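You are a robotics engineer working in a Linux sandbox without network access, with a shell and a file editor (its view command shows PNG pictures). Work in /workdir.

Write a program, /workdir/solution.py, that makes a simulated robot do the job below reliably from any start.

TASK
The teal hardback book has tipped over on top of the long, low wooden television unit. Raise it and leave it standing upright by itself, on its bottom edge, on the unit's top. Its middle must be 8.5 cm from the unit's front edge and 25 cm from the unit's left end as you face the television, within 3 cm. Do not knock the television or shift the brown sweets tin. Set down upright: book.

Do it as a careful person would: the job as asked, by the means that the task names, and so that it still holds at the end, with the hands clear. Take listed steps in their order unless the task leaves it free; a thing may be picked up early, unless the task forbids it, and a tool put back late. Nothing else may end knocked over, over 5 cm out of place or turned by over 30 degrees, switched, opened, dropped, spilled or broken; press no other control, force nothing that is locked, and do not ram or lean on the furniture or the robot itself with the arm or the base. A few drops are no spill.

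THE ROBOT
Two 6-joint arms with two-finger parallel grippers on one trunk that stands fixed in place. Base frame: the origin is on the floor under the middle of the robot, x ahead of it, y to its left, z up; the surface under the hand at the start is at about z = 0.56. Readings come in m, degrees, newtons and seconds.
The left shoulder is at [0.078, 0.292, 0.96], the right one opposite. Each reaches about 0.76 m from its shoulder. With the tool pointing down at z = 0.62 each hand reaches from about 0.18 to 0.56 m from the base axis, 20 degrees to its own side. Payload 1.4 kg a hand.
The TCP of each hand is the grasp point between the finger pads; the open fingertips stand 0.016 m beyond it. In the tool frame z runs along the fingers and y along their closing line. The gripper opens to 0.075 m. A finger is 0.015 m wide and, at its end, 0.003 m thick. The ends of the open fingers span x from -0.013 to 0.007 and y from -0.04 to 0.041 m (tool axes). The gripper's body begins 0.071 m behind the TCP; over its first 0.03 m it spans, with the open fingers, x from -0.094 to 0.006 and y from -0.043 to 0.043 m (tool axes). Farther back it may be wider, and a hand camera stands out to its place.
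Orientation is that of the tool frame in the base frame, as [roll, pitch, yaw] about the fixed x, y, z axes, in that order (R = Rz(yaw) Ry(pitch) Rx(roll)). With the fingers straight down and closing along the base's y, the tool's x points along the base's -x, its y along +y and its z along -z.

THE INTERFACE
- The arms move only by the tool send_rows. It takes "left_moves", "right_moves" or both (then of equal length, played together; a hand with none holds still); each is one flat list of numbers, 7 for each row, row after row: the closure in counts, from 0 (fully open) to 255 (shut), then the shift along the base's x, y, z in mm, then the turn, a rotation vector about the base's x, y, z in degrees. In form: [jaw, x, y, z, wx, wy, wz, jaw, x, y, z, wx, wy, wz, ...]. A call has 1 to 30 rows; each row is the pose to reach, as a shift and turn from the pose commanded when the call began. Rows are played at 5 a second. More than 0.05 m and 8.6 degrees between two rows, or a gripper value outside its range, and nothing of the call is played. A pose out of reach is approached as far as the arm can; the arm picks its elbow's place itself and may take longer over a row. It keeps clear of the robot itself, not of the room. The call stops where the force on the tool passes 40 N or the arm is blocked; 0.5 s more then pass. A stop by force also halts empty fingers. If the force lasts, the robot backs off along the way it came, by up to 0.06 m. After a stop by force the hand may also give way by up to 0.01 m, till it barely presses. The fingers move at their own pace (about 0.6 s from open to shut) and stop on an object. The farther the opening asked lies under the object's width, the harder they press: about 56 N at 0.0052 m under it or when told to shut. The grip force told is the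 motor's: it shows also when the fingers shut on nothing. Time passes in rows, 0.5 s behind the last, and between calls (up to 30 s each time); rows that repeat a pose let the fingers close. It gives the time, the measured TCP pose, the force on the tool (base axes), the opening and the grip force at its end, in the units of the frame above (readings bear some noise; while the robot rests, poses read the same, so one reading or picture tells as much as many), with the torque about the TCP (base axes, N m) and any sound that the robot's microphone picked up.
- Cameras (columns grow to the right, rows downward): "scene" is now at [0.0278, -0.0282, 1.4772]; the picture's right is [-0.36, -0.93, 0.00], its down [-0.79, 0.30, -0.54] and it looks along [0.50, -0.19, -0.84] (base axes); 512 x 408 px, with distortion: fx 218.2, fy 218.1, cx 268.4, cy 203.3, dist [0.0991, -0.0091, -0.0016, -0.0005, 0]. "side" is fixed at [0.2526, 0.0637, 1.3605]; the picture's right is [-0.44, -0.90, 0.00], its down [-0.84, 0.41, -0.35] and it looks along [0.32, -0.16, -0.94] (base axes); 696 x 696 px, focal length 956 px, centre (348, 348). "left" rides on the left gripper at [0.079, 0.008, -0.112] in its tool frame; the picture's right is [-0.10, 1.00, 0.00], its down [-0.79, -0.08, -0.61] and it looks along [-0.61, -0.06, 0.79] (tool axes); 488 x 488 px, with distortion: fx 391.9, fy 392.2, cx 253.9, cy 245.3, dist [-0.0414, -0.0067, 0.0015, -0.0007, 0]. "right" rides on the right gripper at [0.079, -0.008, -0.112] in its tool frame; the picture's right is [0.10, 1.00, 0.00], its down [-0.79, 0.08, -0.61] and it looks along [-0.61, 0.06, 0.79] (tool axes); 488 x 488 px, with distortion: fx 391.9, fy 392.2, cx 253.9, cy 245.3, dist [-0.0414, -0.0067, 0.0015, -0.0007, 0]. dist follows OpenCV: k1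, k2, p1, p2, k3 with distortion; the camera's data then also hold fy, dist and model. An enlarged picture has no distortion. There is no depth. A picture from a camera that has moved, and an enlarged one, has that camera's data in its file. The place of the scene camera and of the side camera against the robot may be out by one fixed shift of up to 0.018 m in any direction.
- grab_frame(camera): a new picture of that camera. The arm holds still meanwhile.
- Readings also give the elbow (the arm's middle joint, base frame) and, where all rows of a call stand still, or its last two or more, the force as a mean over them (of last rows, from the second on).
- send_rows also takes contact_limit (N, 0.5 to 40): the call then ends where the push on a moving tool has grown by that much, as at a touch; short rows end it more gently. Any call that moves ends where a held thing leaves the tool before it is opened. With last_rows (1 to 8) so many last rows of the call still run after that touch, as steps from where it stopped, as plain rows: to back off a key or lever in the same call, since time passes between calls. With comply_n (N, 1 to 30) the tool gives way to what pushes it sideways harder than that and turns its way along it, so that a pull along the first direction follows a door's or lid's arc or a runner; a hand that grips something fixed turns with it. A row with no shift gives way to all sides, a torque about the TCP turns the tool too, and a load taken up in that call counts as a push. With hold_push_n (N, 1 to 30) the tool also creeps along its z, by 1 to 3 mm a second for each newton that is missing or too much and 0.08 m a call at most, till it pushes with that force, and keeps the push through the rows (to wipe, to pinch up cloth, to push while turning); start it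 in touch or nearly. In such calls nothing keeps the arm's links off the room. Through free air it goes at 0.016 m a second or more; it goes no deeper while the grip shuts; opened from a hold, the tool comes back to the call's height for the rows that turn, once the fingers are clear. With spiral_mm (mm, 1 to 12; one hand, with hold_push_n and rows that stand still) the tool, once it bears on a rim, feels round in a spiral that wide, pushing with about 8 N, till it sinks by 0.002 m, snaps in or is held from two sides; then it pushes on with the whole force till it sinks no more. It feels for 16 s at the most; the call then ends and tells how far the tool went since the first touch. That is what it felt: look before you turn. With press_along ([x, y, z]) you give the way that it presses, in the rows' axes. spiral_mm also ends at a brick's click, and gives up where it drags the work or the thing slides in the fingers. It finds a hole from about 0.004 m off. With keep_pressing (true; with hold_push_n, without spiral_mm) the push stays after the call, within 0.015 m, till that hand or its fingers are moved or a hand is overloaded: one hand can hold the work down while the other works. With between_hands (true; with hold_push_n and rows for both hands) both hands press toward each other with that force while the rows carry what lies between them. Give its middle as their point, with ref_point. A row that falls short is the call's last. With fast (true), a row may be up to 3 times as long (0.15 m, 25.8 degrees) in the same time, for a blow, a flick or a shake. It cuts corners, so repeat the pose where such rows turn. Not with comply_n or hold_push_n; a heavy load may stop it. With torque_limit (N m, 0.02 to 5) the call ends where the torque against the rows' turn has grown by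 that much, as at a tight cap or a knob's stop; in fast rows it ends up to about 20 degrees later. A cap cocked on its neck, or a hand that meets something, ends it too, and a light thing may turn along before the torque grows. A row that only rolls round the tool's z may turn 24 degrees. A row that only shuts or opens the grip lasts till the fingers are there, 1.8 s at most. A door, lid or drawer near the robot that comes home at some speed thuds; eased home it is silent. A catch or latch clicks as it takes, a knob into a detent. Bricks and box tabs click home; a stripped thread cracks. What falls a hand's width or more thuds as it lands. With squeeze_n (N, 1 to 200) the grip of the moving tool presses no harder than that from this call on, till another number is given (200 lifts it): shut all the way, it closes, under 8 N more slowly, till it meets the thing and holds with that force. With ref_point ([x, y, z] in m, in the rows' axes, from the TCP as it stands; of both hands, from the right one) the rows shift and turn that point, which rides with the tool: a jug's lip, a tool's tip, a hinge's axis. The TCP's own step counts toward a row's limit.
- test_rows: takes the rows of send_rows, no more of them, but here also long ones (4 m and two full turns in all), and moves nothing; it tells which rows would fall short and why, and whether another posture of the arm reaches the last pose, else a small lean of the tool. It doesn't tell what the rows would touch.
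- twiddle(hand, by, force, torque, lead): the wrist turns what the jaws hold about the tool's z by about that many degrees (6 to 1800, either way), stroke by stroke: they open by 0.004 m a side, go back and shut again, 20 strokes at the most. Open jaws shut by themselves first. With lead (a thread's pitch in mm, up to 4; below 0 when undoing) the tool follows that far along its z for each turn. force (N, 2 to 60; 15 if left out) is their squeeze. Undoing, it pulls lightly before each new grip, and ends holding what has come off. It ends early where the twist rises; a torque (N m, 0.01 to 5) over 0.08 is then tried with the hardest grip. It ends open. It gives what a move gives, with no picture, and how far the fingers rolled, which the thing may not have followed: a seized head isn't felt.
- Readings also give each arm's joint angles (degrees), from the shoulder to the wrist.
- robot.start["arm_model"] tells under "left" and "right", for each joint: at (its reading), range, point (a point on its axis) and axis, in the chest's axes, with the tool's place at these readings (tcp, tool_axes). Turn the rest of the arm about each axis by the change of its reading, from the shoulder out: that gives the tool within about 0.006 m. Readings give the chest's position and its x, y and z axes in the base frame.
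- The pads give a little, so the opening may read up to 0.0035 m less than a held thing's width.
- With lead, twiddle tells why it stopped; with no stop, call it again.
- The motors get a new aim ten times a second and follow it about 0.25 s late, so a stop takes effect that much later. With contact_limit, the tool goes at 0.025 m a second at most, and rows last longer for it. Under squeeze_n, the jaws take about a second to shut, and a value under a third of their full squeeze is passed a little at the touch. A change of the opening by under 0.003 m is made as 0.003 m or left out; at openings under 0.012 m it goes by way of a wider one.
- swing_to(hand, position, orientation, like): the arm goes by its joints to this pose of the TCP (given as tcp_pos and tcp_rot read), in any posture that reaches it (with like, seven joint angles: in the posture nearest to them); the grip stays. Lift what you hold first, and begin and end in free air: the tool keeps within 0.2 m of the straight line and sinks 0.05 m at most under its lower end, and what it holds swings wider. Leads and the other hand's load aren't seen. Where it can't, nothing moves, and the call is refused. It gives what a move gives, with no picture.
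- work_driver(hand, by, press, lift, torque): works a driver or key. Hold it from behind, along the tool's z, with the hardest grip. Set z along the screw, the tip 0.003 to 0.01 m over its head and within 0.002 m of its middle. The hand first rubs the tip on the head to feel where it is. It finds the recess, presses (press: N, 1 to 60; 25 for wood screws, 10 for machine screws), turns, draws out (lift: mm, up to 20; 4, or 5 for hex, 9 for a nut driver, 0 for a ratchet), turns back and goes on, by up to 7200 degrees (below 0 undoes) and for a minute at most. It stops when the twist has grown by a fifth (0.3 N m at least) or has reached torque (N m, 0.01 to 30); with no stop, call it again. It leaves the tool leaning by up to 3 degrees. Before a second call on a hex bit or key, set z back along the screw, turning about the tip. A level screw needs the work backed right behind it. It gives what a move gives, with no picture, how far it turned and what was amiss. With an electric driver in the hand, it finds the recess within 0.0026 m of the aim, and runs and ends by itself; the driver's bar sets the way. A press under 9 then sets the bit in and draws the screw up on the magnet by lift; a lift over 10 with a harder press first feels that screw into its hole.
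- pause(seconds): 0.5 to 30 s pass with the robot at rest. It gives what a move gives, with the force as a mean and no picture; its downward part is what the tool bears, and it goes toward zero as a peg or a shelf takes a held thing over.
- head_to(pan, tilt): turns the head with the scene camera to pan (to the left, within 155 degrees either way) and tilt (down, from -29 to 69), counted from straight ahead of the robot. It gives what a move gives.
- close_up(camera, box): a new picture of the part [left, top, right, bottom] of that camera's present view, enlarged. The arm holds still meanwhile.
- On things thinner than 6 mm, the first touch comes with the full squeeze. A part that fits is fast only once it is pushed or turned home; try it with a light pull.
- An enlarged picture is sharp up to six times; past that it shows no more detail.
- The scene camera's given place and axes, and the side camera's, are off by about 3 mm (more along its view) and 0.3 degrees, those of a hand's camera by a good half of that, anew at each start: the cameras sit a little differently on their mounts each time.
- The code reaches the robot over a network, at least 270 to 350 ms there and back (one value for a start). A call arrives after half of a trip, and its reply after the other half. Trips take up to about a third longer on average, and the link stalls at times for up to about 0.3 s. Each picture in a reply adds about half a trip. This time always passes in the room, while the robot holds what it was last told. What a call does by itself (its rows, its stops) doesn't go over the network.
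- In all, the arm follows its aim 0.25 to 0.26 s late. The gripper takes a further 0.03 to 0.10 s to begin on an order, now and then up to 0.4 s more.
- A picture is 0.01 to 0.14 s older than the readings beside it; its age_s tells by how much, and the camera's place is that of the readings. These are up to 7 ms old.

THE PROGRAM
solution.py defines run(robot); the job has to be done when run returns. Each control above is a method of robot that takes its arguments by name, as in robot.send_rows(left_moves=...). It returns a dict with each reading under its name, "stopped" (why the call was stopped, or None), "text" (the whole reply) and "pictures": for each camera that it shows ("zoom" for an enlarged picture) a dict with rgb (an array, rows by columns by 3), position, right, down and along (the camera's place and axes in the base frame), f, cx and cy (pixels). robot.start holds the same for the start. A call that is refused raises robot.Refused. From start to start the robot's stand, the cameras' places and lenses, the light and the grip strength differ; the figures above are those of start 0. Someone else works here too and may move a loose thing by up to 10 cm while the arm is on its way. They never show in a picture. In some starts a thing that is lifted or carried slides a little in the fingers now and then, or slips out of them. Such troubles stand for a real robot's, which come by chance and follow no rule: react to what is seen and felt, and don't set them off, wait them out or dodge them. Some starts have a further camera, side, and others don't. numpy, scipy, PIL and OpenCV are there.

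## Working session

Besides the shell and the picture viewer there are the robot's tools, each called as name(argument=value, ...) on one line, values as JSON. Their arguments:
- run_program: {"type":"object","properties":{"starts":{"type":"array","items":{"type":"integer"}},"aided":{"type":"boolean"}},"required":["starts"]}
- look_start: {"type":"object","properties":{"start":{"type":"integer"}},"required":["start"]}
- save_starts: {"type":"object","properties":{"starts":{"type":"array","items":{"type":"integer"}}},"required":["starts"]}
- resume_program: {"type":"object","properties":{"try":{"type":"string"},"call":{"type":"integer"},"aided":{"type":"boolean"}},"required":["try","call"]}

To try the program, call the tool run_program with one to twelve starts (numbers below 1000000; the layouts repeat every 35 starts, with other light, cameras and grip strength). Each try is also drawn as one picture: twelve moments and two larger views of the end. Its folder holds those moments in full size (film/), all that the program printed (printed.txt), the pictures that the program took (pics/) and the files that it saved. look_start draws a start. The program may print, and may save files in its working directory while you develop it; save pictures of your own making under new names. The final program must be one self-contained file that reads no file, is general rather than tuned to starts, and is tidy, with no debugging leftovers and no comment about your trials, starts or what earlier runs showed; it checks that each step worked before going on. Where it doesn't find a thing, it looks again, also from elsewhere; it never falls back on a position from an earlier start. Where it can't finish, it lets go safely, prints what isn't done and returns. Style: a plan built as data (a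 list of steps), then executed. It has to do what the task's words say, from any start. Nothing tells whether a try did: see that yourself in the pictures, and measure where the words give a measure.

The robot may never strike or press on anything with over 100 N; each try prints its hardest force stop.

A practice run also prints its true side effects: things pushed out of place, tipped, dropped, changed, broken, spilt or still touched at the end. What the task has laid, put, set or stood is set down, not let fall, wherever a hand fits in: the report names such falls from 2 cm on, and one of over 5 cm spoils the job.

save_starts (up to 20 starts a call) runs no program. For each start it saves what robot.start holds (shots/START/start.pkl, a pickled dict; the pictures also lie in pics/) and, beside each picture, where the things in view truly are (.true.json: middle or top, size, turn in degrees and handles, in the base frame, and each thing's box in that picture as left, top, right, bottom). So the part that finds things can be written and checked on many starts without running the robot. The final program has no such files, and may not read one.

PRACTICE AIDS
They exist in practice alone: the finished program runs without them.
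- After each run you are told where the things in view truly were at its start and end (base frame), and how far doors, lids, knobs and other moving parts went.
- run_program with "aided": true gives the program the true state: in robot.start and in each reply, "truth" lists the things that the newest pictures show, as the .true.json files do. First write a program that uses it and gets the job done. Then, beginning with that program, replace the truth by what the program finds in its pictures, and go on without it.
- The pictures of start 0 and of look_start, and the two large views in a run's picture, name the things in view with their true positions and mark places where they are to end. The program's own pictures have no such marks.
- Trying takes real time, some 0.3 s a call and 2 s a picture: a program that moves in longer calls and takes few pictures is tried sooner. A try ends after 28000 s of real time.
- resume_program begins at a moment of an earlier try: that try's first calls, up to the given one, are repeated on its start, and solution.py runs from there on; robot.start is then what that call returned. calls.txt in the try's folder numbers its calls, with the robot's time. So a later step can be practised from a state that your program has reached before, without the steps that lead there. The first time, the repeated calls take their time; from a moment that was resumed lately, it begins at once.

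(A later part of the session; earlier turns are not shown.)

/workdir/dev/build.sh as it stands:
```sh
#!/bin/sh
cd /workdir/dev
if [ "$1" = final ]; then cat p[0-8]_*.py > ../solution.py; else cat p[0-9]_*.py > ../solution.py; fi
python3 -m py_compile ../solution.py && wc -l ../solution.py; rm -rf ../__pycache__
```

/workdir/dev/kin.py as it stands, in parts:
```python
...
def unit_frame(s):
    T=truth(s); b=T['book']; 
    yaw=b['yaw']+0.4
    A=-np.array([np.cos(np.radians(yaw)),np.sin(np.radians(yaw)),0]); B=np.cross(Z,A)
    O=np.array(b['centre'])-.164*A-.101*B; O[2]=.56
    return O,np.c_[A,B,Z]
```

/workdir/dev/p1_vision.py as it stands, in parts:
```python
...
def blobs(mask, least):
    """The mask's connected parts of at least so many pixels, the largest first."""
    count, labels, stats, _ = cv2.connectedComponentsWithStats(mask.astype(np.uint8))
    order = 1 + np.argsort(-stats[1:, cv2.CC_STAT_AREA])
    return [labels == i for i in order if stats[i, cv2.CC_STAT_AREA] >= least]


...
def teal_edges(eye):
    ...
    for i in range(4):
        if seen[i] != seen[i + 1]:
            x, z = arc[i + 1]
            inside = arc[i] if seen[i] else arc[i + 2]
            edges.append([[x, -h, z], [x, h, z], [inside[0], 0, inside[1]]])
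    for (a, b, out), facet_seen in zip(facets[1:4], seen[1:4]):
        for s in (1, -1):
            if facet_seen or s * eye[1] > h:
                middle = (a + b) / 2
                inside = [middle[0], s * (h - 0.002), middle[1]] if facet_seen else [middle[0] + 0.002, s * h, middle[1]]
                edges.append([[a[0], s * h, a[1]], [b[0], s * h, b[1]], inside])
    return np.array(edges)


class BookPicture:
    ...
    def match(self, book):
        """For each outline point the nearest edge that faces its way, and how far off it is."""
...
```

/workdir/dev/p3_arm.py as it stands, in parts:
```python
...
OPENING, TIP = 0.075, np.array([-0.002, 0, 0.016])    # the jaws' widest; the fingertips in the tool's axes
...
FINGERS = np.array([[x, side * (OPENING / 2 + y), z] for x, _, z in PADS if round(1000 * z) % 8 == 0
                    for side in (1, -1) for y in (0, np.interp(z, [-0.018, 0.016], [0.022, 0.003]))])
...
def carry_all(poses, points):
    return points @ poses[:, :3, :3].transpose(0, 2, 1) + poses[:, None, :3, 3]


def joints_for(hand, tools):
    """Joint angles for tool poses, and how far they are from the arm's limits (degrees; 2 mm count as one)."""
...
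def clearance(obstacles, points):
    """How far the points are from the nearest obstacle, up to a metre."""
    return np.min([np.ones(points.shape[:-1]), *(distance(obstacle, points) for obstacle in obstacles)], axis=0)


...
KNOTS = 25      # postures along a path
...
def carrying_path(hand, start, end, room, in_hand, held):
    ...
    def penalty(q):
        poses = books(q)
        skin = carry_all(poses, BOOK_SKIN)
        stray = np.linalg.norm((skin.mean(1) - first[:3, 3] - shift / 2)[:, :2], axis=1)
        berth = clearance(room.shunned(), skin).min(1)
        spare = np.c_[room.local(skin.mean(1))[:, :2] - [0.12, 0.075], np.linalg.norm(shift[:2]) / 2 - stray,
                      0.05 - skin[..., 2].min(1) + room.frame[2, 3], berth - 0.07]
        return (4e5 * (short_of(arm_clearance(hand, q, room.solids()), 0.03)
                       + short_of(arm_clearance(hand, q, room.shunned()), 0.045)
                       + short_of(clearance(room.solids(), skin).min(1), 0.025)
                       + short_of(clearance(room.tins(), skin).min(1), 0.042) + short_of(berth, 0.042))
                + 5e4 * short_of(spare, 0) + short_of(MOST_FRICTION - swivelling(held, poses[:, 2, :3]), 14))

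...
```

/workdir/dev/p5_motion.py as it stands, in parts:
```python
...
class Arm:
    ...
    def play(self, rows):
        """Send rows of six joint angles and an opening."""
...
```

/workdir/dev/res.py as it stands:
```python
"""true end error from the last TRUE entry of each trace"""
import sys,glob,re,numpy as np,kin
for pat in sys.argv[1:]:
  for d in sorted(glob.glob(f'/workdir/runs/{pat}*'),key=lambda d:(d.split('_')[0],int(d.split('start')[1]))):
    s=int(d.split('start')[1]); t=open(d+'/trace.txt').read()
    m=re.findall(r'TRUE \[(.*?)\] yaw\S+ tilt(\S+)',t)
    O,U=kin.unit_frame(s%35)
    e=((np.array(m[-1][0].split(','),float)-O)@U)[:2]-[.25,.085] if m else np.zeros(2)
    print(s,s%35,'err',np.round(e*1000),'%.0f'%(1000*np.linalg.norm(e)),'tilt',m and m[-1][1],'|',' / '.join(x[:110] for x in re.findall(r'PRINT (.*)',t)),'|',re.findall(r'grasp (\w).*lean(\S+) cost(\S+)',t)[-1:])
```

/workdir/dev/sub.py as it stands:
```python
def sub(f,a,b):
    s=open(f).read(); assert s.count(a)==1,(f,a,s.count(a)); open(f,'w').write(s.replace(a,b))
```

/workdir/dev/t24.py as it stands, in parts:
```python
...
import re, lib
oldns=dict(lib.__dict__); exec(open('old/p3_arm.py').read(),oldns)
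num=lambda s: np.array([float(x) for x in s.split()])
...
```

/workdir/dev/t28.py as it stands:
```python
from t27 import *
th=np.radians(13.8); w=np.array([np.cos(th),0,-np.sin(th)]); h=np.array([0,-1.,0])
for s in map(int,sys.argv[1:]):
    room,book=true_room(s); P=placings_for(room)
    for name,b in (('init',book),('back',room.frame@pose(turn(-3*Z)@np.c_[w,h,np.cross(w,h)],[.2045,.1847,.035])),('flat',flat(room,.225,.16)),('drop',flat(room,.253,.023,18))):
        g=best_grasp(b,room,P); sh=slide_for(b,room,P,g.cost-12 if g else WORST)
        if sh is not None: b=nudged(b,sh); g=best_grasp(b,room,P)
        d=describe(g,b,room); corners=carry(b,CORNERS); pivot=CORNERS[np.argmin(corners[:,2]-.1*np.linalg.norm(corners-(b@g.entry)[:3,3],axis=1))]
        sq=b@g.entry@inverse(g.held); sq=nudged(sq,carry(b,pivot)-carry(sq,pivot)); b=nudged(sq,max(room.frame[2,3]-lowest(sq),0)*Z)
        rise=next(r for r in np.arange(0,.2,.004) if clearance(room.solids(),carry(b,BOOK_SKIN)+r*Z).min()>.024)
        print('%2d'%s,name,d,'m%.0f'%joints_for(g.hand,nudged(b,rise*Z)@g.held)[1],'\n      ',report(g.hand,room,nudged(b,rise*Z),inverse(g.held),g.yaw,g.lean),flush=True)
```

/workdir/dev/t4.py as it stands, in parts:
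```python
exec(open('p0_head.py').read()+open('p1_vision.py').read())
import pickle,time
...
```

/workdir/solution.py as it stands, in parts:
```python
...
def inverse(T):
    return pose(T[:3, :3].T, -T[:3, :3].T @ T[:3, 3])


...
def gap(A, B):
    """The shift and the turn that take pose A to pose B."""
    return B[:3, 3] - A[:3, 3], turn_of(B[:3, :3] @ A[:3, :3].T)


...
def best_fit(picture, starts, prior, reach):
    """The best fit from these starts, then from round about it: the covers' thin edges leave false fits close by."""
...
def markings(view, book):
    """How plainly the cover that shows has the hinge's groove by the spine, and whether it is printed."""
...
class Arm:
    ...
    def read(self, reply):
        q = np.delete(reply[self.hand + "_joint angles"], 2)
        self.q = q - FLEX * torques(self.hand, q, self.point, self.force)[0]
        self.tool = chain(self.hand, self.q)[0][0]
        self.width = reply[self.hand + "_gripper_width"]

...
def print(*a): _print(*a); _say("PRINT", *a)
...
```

```bash
cd /workdir/dev; ./build.sh; python3 res.py 034 | cut -c1-100; for s in 238 273 198 215; do echo == $s; grep -E "grasp|watch|!!|PRINT" ../runs/034_start$s/trace.txt | sed -E 's/TRUE.*held/held/' | cut -c1-160; done; echo; grep -vE "^     #" ../runs/034_start180/trace.txt | cut -c1-200 | head -70
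```

```text
1522 ../solution.py
175 0 err [ 1. -7.] 8 tilt 0 | Could not look at the book from close by: the book is no longer where
180 5 err [-0. -7.] 7 tilt 0 | Could not bring the hand to the book: the hand's camera doesn't see t
198 23 err [-2.  1.] 3 tilt 0 | The book stands upright, 0.3 cm from its place. | [('l', '4', '30.8'
215 5 err [-1. -0.] 1 tilt 0 | The book stands upright, 0.2 cm from its place. | [('l', '0', '30.3')
238 28 err [-3. -4.] 5 tilt 0 | The book stands upright, 0.2 cm from its place. | [('l', '4', '28.3'
273 28 err [-4. -4.] 6 tilt 0 | The book stands upright, 0.2 cm from its place. | [('l', '4', '29.0'
== 238
   grasp left at[-60.   92.9   0. ] slant30 way-1 skew[  0.  -0. -20.] depth38 yaw80 lean0 cost28.3
   #25 watch c[166.3 124.2  54. ] up[ -7.4   6.1 -80.4] yaw-3 low15.3 sup[0.91, 1.0] held [-53.1 101.5   5.2] [-2.8  1.6  1.7]
   #28 watch c[159.7 129.8  75.7] up[ -5.6   8.3 -80. ] yaw0 low35.3 sup[0.96, 1.0] held [-52.5 103.4   8.7] [-3.6 -1.1  3.5]
   grasp left at[-60.   92.9   0. ] slant30 way-1 skew[  0.  -0. -20.] depth38 yaw60 lean4 cost28.3
   #31 watch c[252.3  76.3 147.7] up[-8.9 78.4 -7.4] yaw63 low18.2 sup[0.85, 1.0] held [-53.8  94.4   1.6] [  0.7 -10.9   3.7]
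   #33 watch c[260.2  88.1 129.5] up[-1.5 86.2 -3.5] yaw60 low9.2 sup[0.91, 1.0] held [-57.4  99.3   0.9] [  0.2 -11.1   4.1]
   #35 watch c[259.4  88.3 141.6] up[-0.2 86.2 -3.8] yaw60 low23.0 sup[0.91, 1.0] held [-56.4  96.9   0.5] [  0.2 -10.9   3.9]
   #38 watch c[261.3  75.3 118.3] up[-0.6 87.9 -2. ] yaw61 low-0.6 sup[0.79, 1.0] held [-47.2  99.7  -7.8] [ -0.2 -11.7   4.5]
   #43 watch c[252.9  91.7 118.4] up[-0.7 88.  -1.8] yaw61 low-0.5 sup[0.79, 1.0] held [-47.1  99.7  -7.9] [ -0.1 -11.7   4.7]
PRINT The book stands upright, 0.2 cm from its place.
== 273
   grasp left at[-60.   92.9   0. ] slant30 way-1 skew[  0.  -0. -20.] depth38 yaw80 lean0 cost29.0
   #23 watch c[167.4 123.1  58. ] up[ -7.6   6.3 -80.1] yaw-3 low18.7 sup[0.93, 1.0] held [-57.5  98.9   6.7] [-3.2  1.3  1.7]
   #26 watch c[161.2 127.9  77.4] up[ -6.    8.1 -79.9] yaw-0 low36.6 sup[0.97, 1.0] held [-55.9 100.7   9.7] [-3.7 -0.5  3.3]
   grasp left at[-60.   92.9   0. ] slant30 way-1 skew[  0.  -0. -20.] depth38 yaw60 lean4 cost29.0
   #29 watch c[254.5  83.2 151.6] up[-6.  80.3 -7.6] yaw64 low25.3 sup[0.84, 1.0] held [-58.1  89.3   2.6] [ 1.1 -7.2  4.3]
   #31 watch c[261.1  88.9 143.2] up[-0.6 85.8 -4.1] yaw60 low24.0 sup[0.91, 1.0] held [-60.4  90.5   0.5] [ 0.8 -7.3  4. ]
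   #34 watch c[259.1  80.9 117. ] up[-0.1 87.4 -2.6] yaw61 low-1.2 sup[0.88, 1.0] held [-51.6  95.5  -6.3] [ 0.2 -8.   4.9]
   #39 watch c[252.6  90.8 117.1] up[-0.1 87.5 -2.5] yaw61 low-1.1 sup[0.87, 1.0] held [-50.9  95.9  -5.7] [ 0.2 -7.8  4.9]
PRINT The book stands upright, 0.2 cm from its place.
== 198
   grasp left at[-60.   93.6   0. ] slant24 way-1 skew[  0.   0. -15.] depth38 yaw90 lean0 cost30.8
   #25 watch c[171.6 117.8  56.1] up[-12.4   4.1 -76.9] yaw-2 low14.9 sup[0.9, 1.0] held [-61.1  95.6  14.7] [-3.5  0.7 -5.2]
   #28 watch c[164.3 122.8  75.5] up[ -9.4   5.4 -79.1] yaw0 low35.6 sup[0.95, 1.0] held [-57.5  97.2  15.4] [-3.5 -1.8 -2. ]
   grasp left at[-60.   93.6   0. ] slant24 way-1 skew[  0.   0. -15.] depth38 yaw60 lean4 cost30.8
   #31 watch c[249.3  83.5 137.5] up[-5.5 80.6 -7.6] yaw64 low11.8 sup[0.87, 1.0] held [-61.9  99.7  12.4] [ 1.9 -7.3 -0.2]
   #33 watch c[266.8  80.8 153.4] up[-0.3 85.3 -4.6] yaw60 low34.5 sup[0.91, 1.0] held [-57.6  89.    1.9] [ 2.1 -7.2 -0.8]
   #35 watch c[260.5  88.6 142.7] up[-0.3 86.3 -3.7] yaw60 low24.0 sup[0.92, 1.0] held [-58.3  88.5   1.7] [ 2.  -7.2 -0.7]
   #38 watch c[257.5  94.3 118.2] up[-0.1 86.1 -3.9] yaw60 low-0.2 sup[0.92, 1.0] held [-55.  100.1  -3.2] [ 0.8 -8.3 -0.2]
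PRINT The book stands upright, 0.3 cm from its place.
== 215
   grasp left at[-60.   92.9   0. ] slant30 way-1 skew[  0.  -0. -20.] depth38 yaw80 lean0 cost30.3
   #24 watch c[163.9 123.9  50.9] up[ -6.6   5.8 -81.2] yaw-3 low14.0 sup[0.93, 1.0] held [-52.  102.7  -0.1] [-0.5  2.  -4.3]
   #27 watch c[162.  123.6  73. ] up[ -5.    7.9 -80.6] yaw-1 low34.1 sup[0.97, 1.0] held [-50.6 103.6   4.7] [-1.1  0.1 -3. ]
   grasp left at[-60.   92.9   0. ] slant30 way-1 skew[  0.  -0. -20.] depth38 yaw90 lean0 cost30.3
   #30 watch c[243.1 100.2 142.9] up[-2.5 87.5 -0.1] yaw94 low22.0 sup[0.87, 1.0] held [-68.1 100.5   5.6] [ 1.4 -1.   0.6]
   #32 watch c[254.9  95.1 135.7] up[-0.4 89.5  0.1] yaw90 low17.5 sup[0.87, 1.0] held [-67.4  99.3   3.1] [ 1.6 -1.   0.2]
   #34 watch c[251.7  95.3 141.4] up[-0.2 89.8 -0. ] yaw90 low23.7 sup[0.86, 1.0] held [-67.7  99.4   3.2] [ 1.7 -1.3  0.2]
   #37 watch c[254.2  87.7 118.3] up[-1.  88.9  0.4] yaw90 low-0.6 sup[0.84, 1.0] held [-59.3 106.8   1.1] [ 1.6 -2.4  0.9]
   #42 watch c[248.6  98.5 117.8] up[-0.6 89.3  0.4] yaw90 low-0.7 sup[0.87, 1.0] held [-59.2 107.6   0. ] [ 1.6 -2.4  0.7]
PRINT The book stands upright, 0.2 cm from its place.

* fold the arms out of the view (call 0)
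* find the book and the furniture (call 4)
   #10 measure c[166.3 112.5  41.1] up[-18.6   0.2 -71.4] yaw-0 low-0.0 sup[0.97, 1.0] TRUE [0.643, -0.033, 0.6] yaw43.0 tilt90 z[0.56, 0.641]
   room [686.1 176.2 554.3] depth 0.423 tv [396.7 197.7] tin [ 34.  108.5 142.  191.5]
* look at the book from close by (call 10)
   first choice cost25.2 lean4
   #13 check_unmoved c[166.3 112.5  41.1] up[-18.6   0.2 -71.4] yaw-0 low-0.0 sup[0.97, 1.0] TRUE [0.643, -0.033, 0.6] yaw43.0 tilt90 z[0.56, 0.641] tin [0.735, -0.008, 0.577]
   #14 sight shift[ 9.2 -3.9 -2. ] twist[ 0.1 -1.1 -0.2] sup[0.8, 1.0]
   grasp left at[-60.   98.9   0. ] slant30 way-1 skew[  0.  -0. -25.] depth32 yaw80 lean0 cost31.1
* bring the hand to the book (call 14)
   #16 sight shift[ 9.2 -3.9 -2. ] twist[ 0.1 -1.1 -0.2] sup[0.14, 0.55]
PRINT Could not bring the hand to the book: the hand's camera doesn't see the book where it should be.
* find the book and the furniture (call 21)
   #27 measure c[214.8 153.9  34.6] up[-12.4  -0.9 -77.6] yaw-6 low-0.0 sup[0.97, 1.0] TRUE [0.634, -0.097, 0.593] yaw37.0 tilt90 z[0.56, 0.626]
   room [695.3 172.3 552.3] depth 0.423 tv [396.7 197.7] tin [ 34.  108.5 142.  191.5]
* put the fingertips on the cover (call 27)
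   #30 check_unmoved c[214.8 153.9  34.6] up[-12.4  -0.9 -77.6] yaw-6 low-0.0 sup[0.77, 1.0] TRUE [0.634, -0.097, 0.593] yaw37.0 tilt90 z[0.56, 0.626] tin [0.735, -0.008, 0.577]
   #31 sight shift[ 1.2 -7.4 12.5] twist[0.2 1.8 1.1] sup[0.8, 1.0]
   #34 check_unmoved c[214.8 153.9  34.6] up[-12.4  -0.9 -77.6] yaw-6 low-0.0 sup[0.8, 1.0] TRUE [0.634, -0.097, 0.593] yaw37.0 tilt90 z[0.56, 0.626] tin [0.735, -0.008, 0.577]
   stroke right [ 52.4  41.9 -31.8] z [-31.   28.7 -90.6] shift [  0.  -53.4   0. ]
* draw the book over the front edge (call 35)
   !! call 39 send_rows stopped in row 10 (right hand): the force on the tool passed its limit at 42 N (the readings are from after the stop); the commanded pose is now the measured one | time: 107.3 
PRINT Could not draw the book over the front edge: the right arm was stopped in row 10 (right hand): the force on the tool passed its limit at 42 N (the readings are from after the stop); the commande
* find the book and the furniture (call 44)
   #50 measure c[217.4 133.2  16.2] up[ -0.2   0.  -89.8] yaw-7 low-0.0 sup[0.95, 1.0] TRUE [0.617, -0.083, 0.576] yaw53.0 tilt90 z[0.56, 0.592]
   room [687.3 168.8 566.8] depth 0.423 tv [396.7 197.7] tin [ 32.  108.5 142.  193.5]
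* put the fingertips on the cover (call 50)
   #53 check_unmoved c[217.4 133.2  16.2] up[ -0.2   0.  -89.8] yaw-7 low-0.0 sup[0.79, 1.0] TRUE [0.617, -0.083, 0.576] yaw53.0 tilt90 z[0.56, 0.592] tin [0.735, -0.008, 0.577]
   #54 sight shift[ 2.7 -5.6  9. ] twist[1.3 2.2 2. ] sup[0.87, 1.0]
   #57 check_unmoved c[217.4 133.2  16.2] up[ -0.2   0.  -89.8] yaw-7 low-0.0 sup[0.85, 1.0] TRUE [0.617, -0.083, 0.576] yaw53.0 tilt90 z[0.56, 0.592] tin [0.735, -0.008, 0.577]
   stroke right [ 58.1   2.1 -29.8] z [-37.4  19.7 -90.6] shift [ 90.  -80.2   0. ]
* draw the book over the front edge (call 58)
   !! call 62 send_rows stopped in row 15 (right hand): the arm was blocked (hand on something outside); the commanded pose is now the measured one | time: 169.2 left_tcp_pos: [0.3116, 0.1698, 1.5785]
PRINT Could not draw the book over the front edge: the right arm was stopped in row 15 (right hand): the arm was blocked (hand on something outside); the commanded pose is now the measured one.
* find the book and the furniture (call 67)
   #73 measure c[241.  118.6  16.7] up[ -0.1  -0.3 -89.7] yaw-9 low0.0 sup[0.95, 1.0] TRUE [0.591, -0.089, 0.576] yaw-134.0 tilt90 z[0.56, 0.592]
   room [688.8 170.6 563.4] depth 0.423 tv [396.7 197.7] tin [ 34.  108.5 142.  191.5]
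* put the fingertips on the cover (call 73)
   #76 check_unmoved c[241.  118.6  16.7] up[ -0.1  -0.3 -89.7] yaw-9 low0.0 sup[0.83, 1.0] TRUE [0.591, -0.089, 0.576] yaw-134.0 tilt90 z[0.56, 0.592] tin [0.735, -0.008, 0.577]
   #77 sight shift[ 4.4 -7.   7.8] twist[0.8 2.1 1.8] sup[0.91, 1.0]
   #80 check_unmoved c[241.  118.6  16.7] up[ -0.1  -0.3 -89.7] yaw-9 low0.0 sup[0.85, 1.0] TRUE [0.591, -0.089, 0.576] yaw-134.0 tilt90 z[0.56, 0.592] tin [0.735, -0.008, 0.577]
   stroke right [ 33.2   1.6 -29.8] z [-37.4  19.7 -90.6] shift [ 45.  -65.3   0. ]
* draw the book over the front edge (call 81)
   #86 find_again c[261.8  96.   14.6] up[  0.2   0.2 -89.7] yaw-10 low-2.2 sup[0.81, 1.0] TRUE [0.559, -0.086, 0.576] yaw9.0 tilt90 z[0.56, 0.592] tin [0.735, -0.008, 0.577]
   #88 find_again c[304.5  51.2  14.3] up[  0.   -0.2 -89.8] yaw-14 low-2.3 sup[0.87, 1.0] TRUE [0.497, -0.081, 0.576] yaw-19.0 tilt90 z[0.56, 0.592] tin [0.735, -0.008, 0.577]
* withdraw the hand (call 88)
* find the book and the furniture (call 94)
   #100 measure c[310.   45.1  16.5] up[  0.2   0.1 -89.8] yaw-14 low0.0 sup[0.98, 1.0] TRUE [0.49, -0.081, 0.576] yaw-54.0 tilt90 z[0.56, 0.592]
   room [690.6 169.2 562.1] depth 0.423 tv [396.7 197.7] tin [ 34.  108.5 142.  193.5]
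* look at the book from close by (call 100)
   first choice cost28.9 lean12
   #103 check_unmoved c[310.   45.1  16.5] up[  0.2   0.1 -89.8] yaw-14 low0.0 sup[0.98, 1.0] TRUE [0.49, -0.081, 0.576] yaw-54.0 tilt90 z[0.56, 0.592] tin [0.735, -0.008, 0.577]
   #104 sight shift[ 7.6 -9.7 -0.7] twist[ 0.4 -0.4 -0.5] sup[0.74, 0.99]
   grasp left at[-36.  104.9   0. ] slant30 way-1 skew[  5.   0. -15.] depth25 yaw90 lean4 cost32.1
* bring the hand to the book (call 104)
   #106 sight shift[  6.9 -11.7  -1.4] twist[ 0.2 -1.3 -0.5] sup[0.56, 0.95]
* put the fingers round the book (call 108)
   #109 check_unmoved c[310.   45.1  16.5] up[  0.2   0.1 -89.8] yaw-14 low0.0 sup[0.98, 1.0] TRUE [0.49, -0.081, 0.576] yaw-54.0 tilt90 z[0.56, 0.592] tin [0.735, -0.008, 0.577]
* take hold of the book (call 112)
* lift the book (call 115)
   #116 watch c[310.8  50.7  50. ] up[  5.8  13.2 -75.5] yaw-10 low-0.5 sup[0.94, 1.0] TRUE [0.493, -0.085, 0.61] yaw147.0 tilt77 z[0.56, 0.66] tin [0.735, -0.008, 0.577] held [-40.4 105.6   4.3] [-2.
   #119 watch c[307.1  52.8  72.9] up[  7.   15.2 -73.2] yaw-8 low17.1 sup[0.98, 1.0] TRUE [0.496, -0.084, 0.634] yaw149.0 tilt75 z[0.579, 0.69] tin [0.735, -0.008, 0.577] held [-38.7 107.    6.3] [-2
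* carry the book over its place (call 119)
   grasp left at[-36.  104.9   0. ] slant30 way-1 skew[  5.   0. -15.] depth25 yaw70 lean0 cost32.1
* set the book down (call 121)
   #122 watch c[237.8 101.9 143.9] up[-3.5 85.3 -3.1] yaw75 low21.1 sup[0.84, 1.0] TRUE [0.578, -0.072, 0.708] yaw-153.0 tilt4 z[0.586, 0.83] tin [0.735, -0.008, 0.577] held [-49.9 100.5   8.9] [ 3.  
   #124 watch c[252.9  91.9 133.5] up[-1.  89.  -0.3] yaw69 low14.5 sup[0.87, 1.0] TRUE [0.562, -0.076, 0.696] yaw-158.0 tilt1 z[0.578, 0.815] tin [0.735, -0.008, 0.577] held [-50.  100.5   6.1] [ 2.8
   #126 watch c[252.1  90.2 137.7] up[-0.6 89.4 -0. ] yaw70 low19.4 sup[0.87, 1.0] TRUE [0.562, -0.074, 0.699] yaw-158.0 tilt0 z[0.581, 0.817] tin [0.735, -0.008, 0.577] held [-48.9  99.4   4.5] [ 2.9
   #128 watch c[248.8  97.9 149.7] up[ 0.2 89.4 -0.6] yaw70 low31.8 sup[0.86, 1.0] TRUE [0.57, -0.077, 0.711] yaw-158.0 tilt1 z[0.592, 0.83] tin [0.735, -0.008, 0.577] held [-49.1  98.6   4.9] [ 3.  -
   #132 watch c[249.8  92.2 118.2] up[-0.5 88.9  0.9] yaw71 low-0.3 sup[0.85, 1.0] TRUE [0.567, -0.074, 0.678] yaw-157.0 tilt1 z[0.56, 0.795] tin [0.735, -0.008, 0.577] held [-43.7 109.5   0.9] [  2.3
```

```bash
cd /workdir/dev; python3 - <<'E'
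from sub import sub
sub('p3_arm.py','poses[:, 2, :3]), 14))','poses[:, 2, :3]), 18))')
E
(python3 t28.py 28 5 12 21 > /tmp/a.txt & python3 t28.py 32 0 3 24 > /tmp/b.txt; wait); cat /tmp/a.txt /tmp/b.txt | paste - - | cut -c1-35,118-250
```

```text
28 init l x -60 slant  30 way -1 sk       sw[ 4. 14. 20. 17. 19. 22. 23. 24. 30.] max 30 len 259 dq 185 step  8 y  72..163 high 65 top 25 tin 40 tv 69 lim 12 2.4s
28 back l x -48 slant  18 way  1 sk       sw[ 5.  1.  6.  8. 10. 13. 18. 22. 27.] max 27 len 158 dq 110 step  5 y  64..123 high 54 top 34 tin 41 tv 67 lim  6 2.1s
28 flat l x -48 slant  36 way -1 sk       sw[ 7. 15. 22. 23. 23. 23. 22. 23. 23.] max 23 len 195 dq 174 step  6 y  58.. 99 high 62 top 25 tin 40 tv 34 lim 16 2.0s
28 drop l x -24 slant  60 way -1 sk       sw[ 3.  9. 14. 17. 18. 18. 17. 15. 12.] max 18 len 142 dq 119 step  5 y  34.. 95 high 64 top 25 tin 40 tv 59 lim 15 3.0s
 5 init l x -48 slant  18 way  1 sk       sw[15.  7.  1.  7. 10. 13. 16. 22. 27.] max 27 len 209 dq 122 step  5 y  71..148 high 56 top 32 tin 41 tv 67 lim  7 2.5s
 5 back l x -48 slant  18 way  1 sk       sw[ 6.  1.  6.  8. 10. 13. 18. 22. 27.] max 27 len 175 dq 130 step  5 y  71..124 high 55 top 35 tin 41 tv 67 lim  7 2.0s
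 5 flat l x -12 slant  42 way -1 sk       sw[ 5. 15. 21. 23. 23. 21. 17. 12.  7.] max 23 len 150 dq 165 step  5 y  56..104 high 62 top 25 tin 40 tv 57 lim 12 2.5s
 5 drop l x -24 slant  60 way -1 sk       sw[ 3.  9. 14. 18. 19. 19. 17. 15. 12.] max 19 len 151 dq 128 step  5 y  34.. 95 high 64 top 25 tin 40 tv 59 lim 14 2.4s
12 init l x -48 slant   6 way  1 sk       sw[11.  4.  3.  7.  9. 12. 16. 21. 25.] max 25 len 205 dq 114 step  4 y  56..149 high 56 top 32 tin 41 tv 67 lim  9 2.4s
12 back l x -48 slant  12 way  1 sk       sw[ 4.  2.  6.  8. 10. 12. 17. 22. 27.] max 27 len 170 dq 112 step  5 y  56..125 high 55 top 39 tin 41 tv 67 lim 11 2.0s
12 flat l x -36 slant  36 way -1 sk       sw[ 8. 16. 22. 24. 23. 23. 22. 22. 20.] max 24 len 185 dq 191 step  7 y  55..101 high 61 top 25 tin 40 tv 36 lim 14 1.9s
12 drop l x  -0 slant  60 way -1 sk       sw[ 1.  5. 10. 12. 13. 12. 10.  7.  4.] max 13 len 169 dq 143 step  6 y  26.. 97 high 65 top 25 tin 40 tv 57 lim  8 2.3s
21 init l x -48 slant   6 way  1 sk       sw[13.  4.  4.  9. 10. 12. 15. 21. 25.] max 25 len 217 dq 129 step  5 y  64..150 high 57 top 33 tin 41 tv 66 lim 11 2.2s
21 back l x -48 slant  18 way  1 sk       sw[10.  3.  3.  7. 10. 13. 18. 22. 27.] max 27 len 152 dq 107 step  5 y  64..121 high 55 top 30 tin 41 tv 67 lim 15 2.1s
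21 flat l x -24 slant  36 way -1 sk       sw[ 6. 14. 21. 23. 24. 23. 20. 16. 12.] max 24 len 164 dq 183 step  7 y  55..101 high 61 top 25 tin 40 tv 36 lim 11 1.2s
21 drop l x -36 slant  54 way -1 sk       sw[ 4. 12. 18. 22. 23. 23. 22. 19. 16.] max 23 len 158 dq 137 step  6 y  27.. 98 high 63 top 25 tin 40 tv 59 lim 10 1.5s
32 init l x -48 slant   6 way  1 sk       sw[11.  4.  3.  7.  9. 12. 16. 21. 25.] max 25 len 206 dq 114 step  4 y  56..149 high 56 top 32 tin 41 tv 66 lim 10 2.2s
32 back l x -48 slant  12 way  1 sk       sw[ 4.  2.  6.  9. 11. 13. 17. 22. 28.] max 28 len 173 dq 117 step  5 y  64..125 high 55 top 38 tin 41 tv 67 lim 12 2.0s
32 flat l x -24 slant  36 way -1 sk       sw[ 2. 11. 20. 23. 24. 23. 20. 16. 12.] max 24 len 177 dq 190 step  7 y  54..101 high 62 top 25 tin 40 tv 35 lim 11 2.2s
32 drop l x -36 slant  54 way -1 sk      sw[ 4. 12. 19. 22. 23. 23. 22. 20. 17.] max 24 len 162 dq 142 step  6 y  27.. 99 high 64 top 25 tin 40 tv 58 lim  9 2.5s
 0 init l x -48 slant  24 way  1 sk       sw[16.  6.  3.  9. 11. 12. 16. 21. 27.] max 27 len 216 dq 136 step  5 y  87..149 high 58 top 29 tin 41 tv 69 lim 15 2.3s
 0 back l x -48 slant  24 way  1 sk       sw[ 7.  1.  6.  9. 11. 14. 18. 22. 27.] max 27 len 171 dq 134 step  5 y  87..123 high 55 top 35 tin 41 tv 69 lim 15 2.0s
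 0 flat l x -24 slant  24 way  1 sk       sw[ 1.  2.  8. 19. 23. 23. 22. 19. 15.] max 23 len 166 dq 154 step  6 y  56.. 97 high 63 top 25 tin 40 tv 56 lim 12 2.4s
 0 drop l x -24 slant  48 way  1 sk       sw[ 3.  2.  1.  9. 15. 18. 18. 16. 13.] max 18 len 206 dq 155 step  6 y  27.. 97 high 64 top 25 tin 40 tv 56 lim 14 2.3s
 3 init r x -60 slant -18 way  1 sk       sw[ 7.  1.  8. 12. 15. 18. 21. 22. 29.] max 29 len 206 dq 117 step  4 y  74..143 high 56 top 28 tin 41 tv 85 lim 12 3.2s
 3 back r x -48 slant   0 way  1 sk       sw[ 1.  5.  9. 13. 15. 17. 18. 22. 27.] max 27 len 186 dq  89 step  4 y  95..208 high 57 top 25 tin 40 tv 68 lim 27 2.1s
 3 flat r x -12 slant -36 way  1 sk       sw[ 8. 17. 19. 20. 20. 18. 15. 10.  5.] max 20 len 117 dq 145 step  5 y  56.. 95 high 58 top 25 tin 40 tv 58 lim 13 1.9s
 3 drop r x -24 slant -30 way  1 sk       sw[ 5. 17. 22. 23. 23. 23. 21. 17. 10.] max 23 len 172 dq 169 step  6 y  30.. 95 high 60 top 25 tin 41 tv 59 lim 13 2.0s
24 init l x -48 slant  54 way  1 sk       sw[15.  9.  3.  3.  7. 11. 15. 21. 23.] max 23 len 196 dq 126 step  5 y  94..137 high 56 top 33 tin 41 tv 66 lim 21 1.6s
24 back l x -60 slant  36 way  1 sk       sw[19.  9.  0.  8. 14. 18. 20. 21. 33.] max 33 len 202 dq 109 step  6 y  95..191 high 55 top 25 tin 41 tv 70 lim 23 2.0s
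24 flat l x -24 slant  12 way  1 sk      sw[ 1.  4.  0.  3. 11. 16. 19. 18. 14.] max 19 len 166 dq 192 step  8 y  56..109 high 55 top 25 tin 40 tv 51 lim  6 2.4s
24 drop l x -24 slant  42 way  1 sk      sw[ 2.  7.  5.  3.  1.  9. 13. 15. 13.] max 15 len 205 dq 148 step  6 y  27..105 high 51 top 25 tin 41 tv 62 lim  9 2.0s
```

```bash
cd /workdir/dev; ./build.sh final; cd ..; python3 - <<'E'
import ast,re
s=open('solution.py').read(); t=ast.parse(s)
names=[]
for n in ast.walk(t):
    if isinstance(n,(ast.FunctionDef,ast.ClassDef)): names.append(n.name)
    elif isinstance(n,ast.Name) and isinstance(n.ctx,ast.Store): names.append(n.id)
    elif isinstance(n,ast.Attribute) and isinstance(n.ctx,ast.Store): names.append(n.attr)
    elif isinstance(n,ast.alias): names.append(n.asname or n.name)
loads=[n.id for n in ast.walk(t) if isinstance(n,ast.Name) and isinstance(n.ctx,ast.Load)]+[n.attr for n in ast.walk(t) if isinstance(n,ast.Attribute) and isinstance(n.ctx,ast.Load)]
print('unused',sorted(set(names)-set(loads)))
for f in ast.walk(t):
    if isinstance(f,ast.FunctionDef):
        st={n.id for n in ast.walk(f) if isinstance(n,ast.Name) and isinstance(n.ctx,ast.Store)}|{a.arg for a in f.args.args}
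        ld={n.id for n in ast.walk(f) if isinstance(n,ast.Name) and isinstance(n.ctx,ast.Load)}
        if st-ld-{'_','self'}: print(f.name,st-ld-{'_','self'})
for i,l in enumerate(s.split('\n'),1):
    if len(l)>120: print(i,len(l),l.strip())
print(re.findall(r'.*(?:truth|open\(|pickle|trial|debug).*',s))
E
```

```text
1447 ../solution.py
unused ['_', '__init__']
blobs {'count'}
202 121 inside = [middle[0], s * (h - 0.002), middle[1]] if facet_seen else [middle[0] + 0.002, s * h, middle[1]]
283 122 return np.average(self.match(book)[2] < 2, weights=self.weight ** 2), (inside & self.mask).sum() / self.mask.sum()
351 123 book = max((best_fit(picture, [twin], prior, 0.012) for twin in twins[:2]), key=lambda T: markings(picture.view, T)[0])
531 121 return np.stack([((places(q + 0.1 * joint) - places(q)) * force).sum(1) for joint in np.eye(6)], 1) / np.radians(0.1)
602 122 return np.concatenate([clearance(obstacles, middles) - radii, clearance(obstacles, carry_all(tools, FINGERS[:8]))], 1)
659 122 """The friction that keeps the book from swivelling between the pads, for rows of the upward direction in its axes."""
688 121 for draft in np.vstack([start, joints_for(hand, raised @ inverse(in_hand))[0], end]), np.linspace(start, end, KNOTS):
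815 121 skews = [[pitch, 0, roll] for pitch in range(-30, 31, 5) for roll in range(-30, 31, 5) if np.hypot(pitch, roll) < 33]
964 122 moves = [[np.clip(255 * (1 - opening / OPENING), 0, 255), *(1000 * gap(start, tool)[0]), *gap(start, tool)[1]]
985 125 self.play(np.array([np.interp(along[-1] * np.cumsum(speeds) / speeds.sum(), along, column) for column in table.T]).T)
988 123 """Go through a path of joint angles, allowing for their give and friction; the force changes evenly on the way."""
1230 123 """Go to where the hand's camera sees a cover, and choose the grasp anew; for a quite different one, look again."""
[]
```

```bash
cd /workdir/dev; python3 - <<'E'
from sub import sub
sub('p1_vision.py','    count, labels, stats, _ =','    _, labels, stats, _ =')
sub('p1_vision.py','''                middle = (a + b) / 2
                inside = [middle[0], s * (h - 0.002), middle[1]] if facet_seen else [middle[0] + 0.002, s * h, middle[1]]
''','''                x, z = (a + b) / 2
                inside = [x, s * (h - 0.002), z] if facet_seen else [x + 0.002, s * h, z]
''')
sub('p1_vision.py','''        return np.average(self.match(book)[2] < 2, weights=self.weight ** 2), (inside & self.mask).sum() / self.mask.sum()
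''','''        on_edges = np.average(self.match(book)[2] < 2, weights=self.weight ** 2)
        return on_edges, (inside & self.mask).sum() / self.mask.sum()
''')
sub('p1_vision.py','''    book = max((best_fit(picture, [twin], prior, 0.012) for twin in twins[:2]), key=lambda T: markings(picture.view, T)[0])
''','''    fits = [best_fit(picture, [twin], prior, 0.012) for twin in twins[:2]]
    book = max(fits, key=lambda T: markings(picture.view, T)[0])
''')
sub('p3_arm.py','''    return np.stack([((places(q + 0.1 * joint) - places(q)) * force).sum(1) for joint in np.eye(6)], 1) / np.radians(0.1)
''','''    work = [((places(q + 0.1 * joint) - places(q)) * force).sum(1) for joint in np.eye(6)]
    return np.stack(work, 1) / np.radians(0.1)
''')
sub('p3_arm.py','''    return np.concatenate([clearance(obstacles, middles) - radii, clearance(obstacles, carry_all(tools, FINGERS[:8]))], 1)
''','''    fingertips = carry_all(tools, FINGERS[:8])
    return np.concatenate([clearance(obstacles, middles) - radii, clearance(obstacles, fingertips)], 1)
''')
sub('p3_arm.py','''"""The friction that keeps the book from swivelling between the pads, for rows of the upward direction in its axes."""''','''"""The friction that keeps the book from swivelling between the pads; `ups` tell where up is, in its axes."""''')
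sub('p3_arm.py','''    for draft in np.vstack([start, joints_for(hand, raised @ inverse(in_hand))[0], end]), np.linspace(start, end, KNOTS):
''','''    between = joints_for(hand, raised @ inverse(in_hand))[0]
    for draft in np.vstack([start, between, end]), np.linspace(start, end, KNOTS):
''')
sub('p4_plan.py','''    skews = [[pitch, 0, roll] for pitch in range(-30, 31, 5) for roll in range(-30, 31, 5) if np.hypot(pitch, roll) < 33]
''','''    angles = range(-30, 31, 5)
    skews = [[pitch, 0, roll] for pitch in angles for roll in angles if np.hypot(pitch, roll) < 33]
''')
sub('p5_motion.py','''            moves = [[np.clip(255 * (1 - opening / OPENING), 0, 255), *(1000 * gap(start, tool)[0]), *gap(start, tool)[1]]
                     for tool, opening in zip(tools, part[:, 6])]
            reply = self.robot.send_rows(**{self.hand + "_moves": np.ravel(moves).tolist()}, squeeze_n=self.squeeze)
''','''            shifts, spins = np.array([gap(start, tool) for tool in tools]).transpose(1, 0, 2)
            moves = np.c_[np.clip(255 * (1 - part[:, 6] / OPENING), 0, 255), 1000 * shifts, spins]
            reply = self.robot.send_rows(**{self.hand + "_moves": moves.ravel().tolist()}, squeeze_n=self.squeeze)
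''')
sub('p5_motion.py','''        self.play(np.array([np.interp(along[-1] * np.cumsum(speeds) / speeds.sum(), along, column) for column in table.T]).T)
''','''        progress = along[-1] * np.cumsum(speeds) / speeds.sum()
        self.play(np.transpose([np.interp(progress, along, column) for column in table.T]))
''')
sub('p5_motion.py','''"""Go through a path of joint angles, allowing for their give and friction; the force changes evenly on the way."""''','''"""Go through rows of joint angles, allowing for give and friction; the force changes evenly on the way."""''')
sub('p6_job.py','''"""Go to where the hand's camera sees a cover, and choose the grasp anew; for a quite different one, look again."""''','''"""Look at a cover with the hand's camera and choose the grasp anew; for a quite different one, look again."""''')
E
./build.sh final; awk 'length>120' ../solution.py; cat > chk.py <<'E'
"""true end error from 'start x y z' tuples"""
import sys,numpy as np,kin
for line in sys.stdin:
    if not line.strip(): continue
    s,*p=line.replace(',',' ').split(); O,U=kin.unit_frame(int(s)%35)
    e=(np.array(p,float)-O)@U-[.25,.085,0]
    print(s,'stand',int(s)%35,'err mm',np.round(e[:2]*1000),'%.0f'%(1000*np.linalg.norm(e[:2])),'middle above top %.0f'%(1000*(float(p[2])-.56)))
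E
md5sum ../solution.py
```

```text
1448 ../solution.py
    book = max((best_fit(picture, [twin], prior, 0.012) for twin in twins[:2]), key=lambda T: markings(picture.view, T)[0])
    return np.stack([((places(q + 0.1 * joint) - places(q)) * force).sum(1) for joint in np.eye(6)], 1) / np.radians(0.1)
    return np.concatenate([clearance(obstacles, middles) - radii, clearance(obstacles, carry_all(tools, FINGERS[:8]))], 1)
    """The friction that keeps the book from swivelling between the pads, for rows of the upward direction in its axes."""
    for draft in np.vstack([start, joints_for(hand, raised @ inverse(in_hand))[0], end]), np.linspace(start, end, KNOTS):
    skews = [[pitch, 0, roll] for pitch in range(-30, 31, 5) for roll in range(-30, 31, 5) if np.hypot(pitch, roll) < 33]
            moves = [[np.clip(255 * (1 - opening / OPENING), 0, 255), *(1000 * gap(start, tool)[0]), *gap(start, tool)[1]]
        self.play(np.array([np.interp(along[-1] * np.cumsum(speeds) / speeds.sum(), along, column) for column in table.T]).T)
        """Go through a path of joint angles, allowing for their give and friction; the force changes evenly on the way."""
        """Go to where the hand's camera sees a cover, and choose the grasp anew; for a quite different one, look again."""
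be272af1ee9fd4c78b8a85552db16a4c  ../solution.pyTraceback (most recent call last):
  File "<stdin>", line 12, in <module>
  File "/workdir/dev/sub.py", line 2, in sub
    s=open(f).read(); assert s.count(a)==1,(f,a,s.count(a)); open(f,'w').write(s.replace(a,b))
                             ^^^^^^^^^^^^^
AssertionError: ('p1_vision.py', '    book = max((best_fit(picture, [twin], prior, 0.012) for twin in twins[:2]), key=lambda T: markings(picture.view, T)[0])\n', 0)
```

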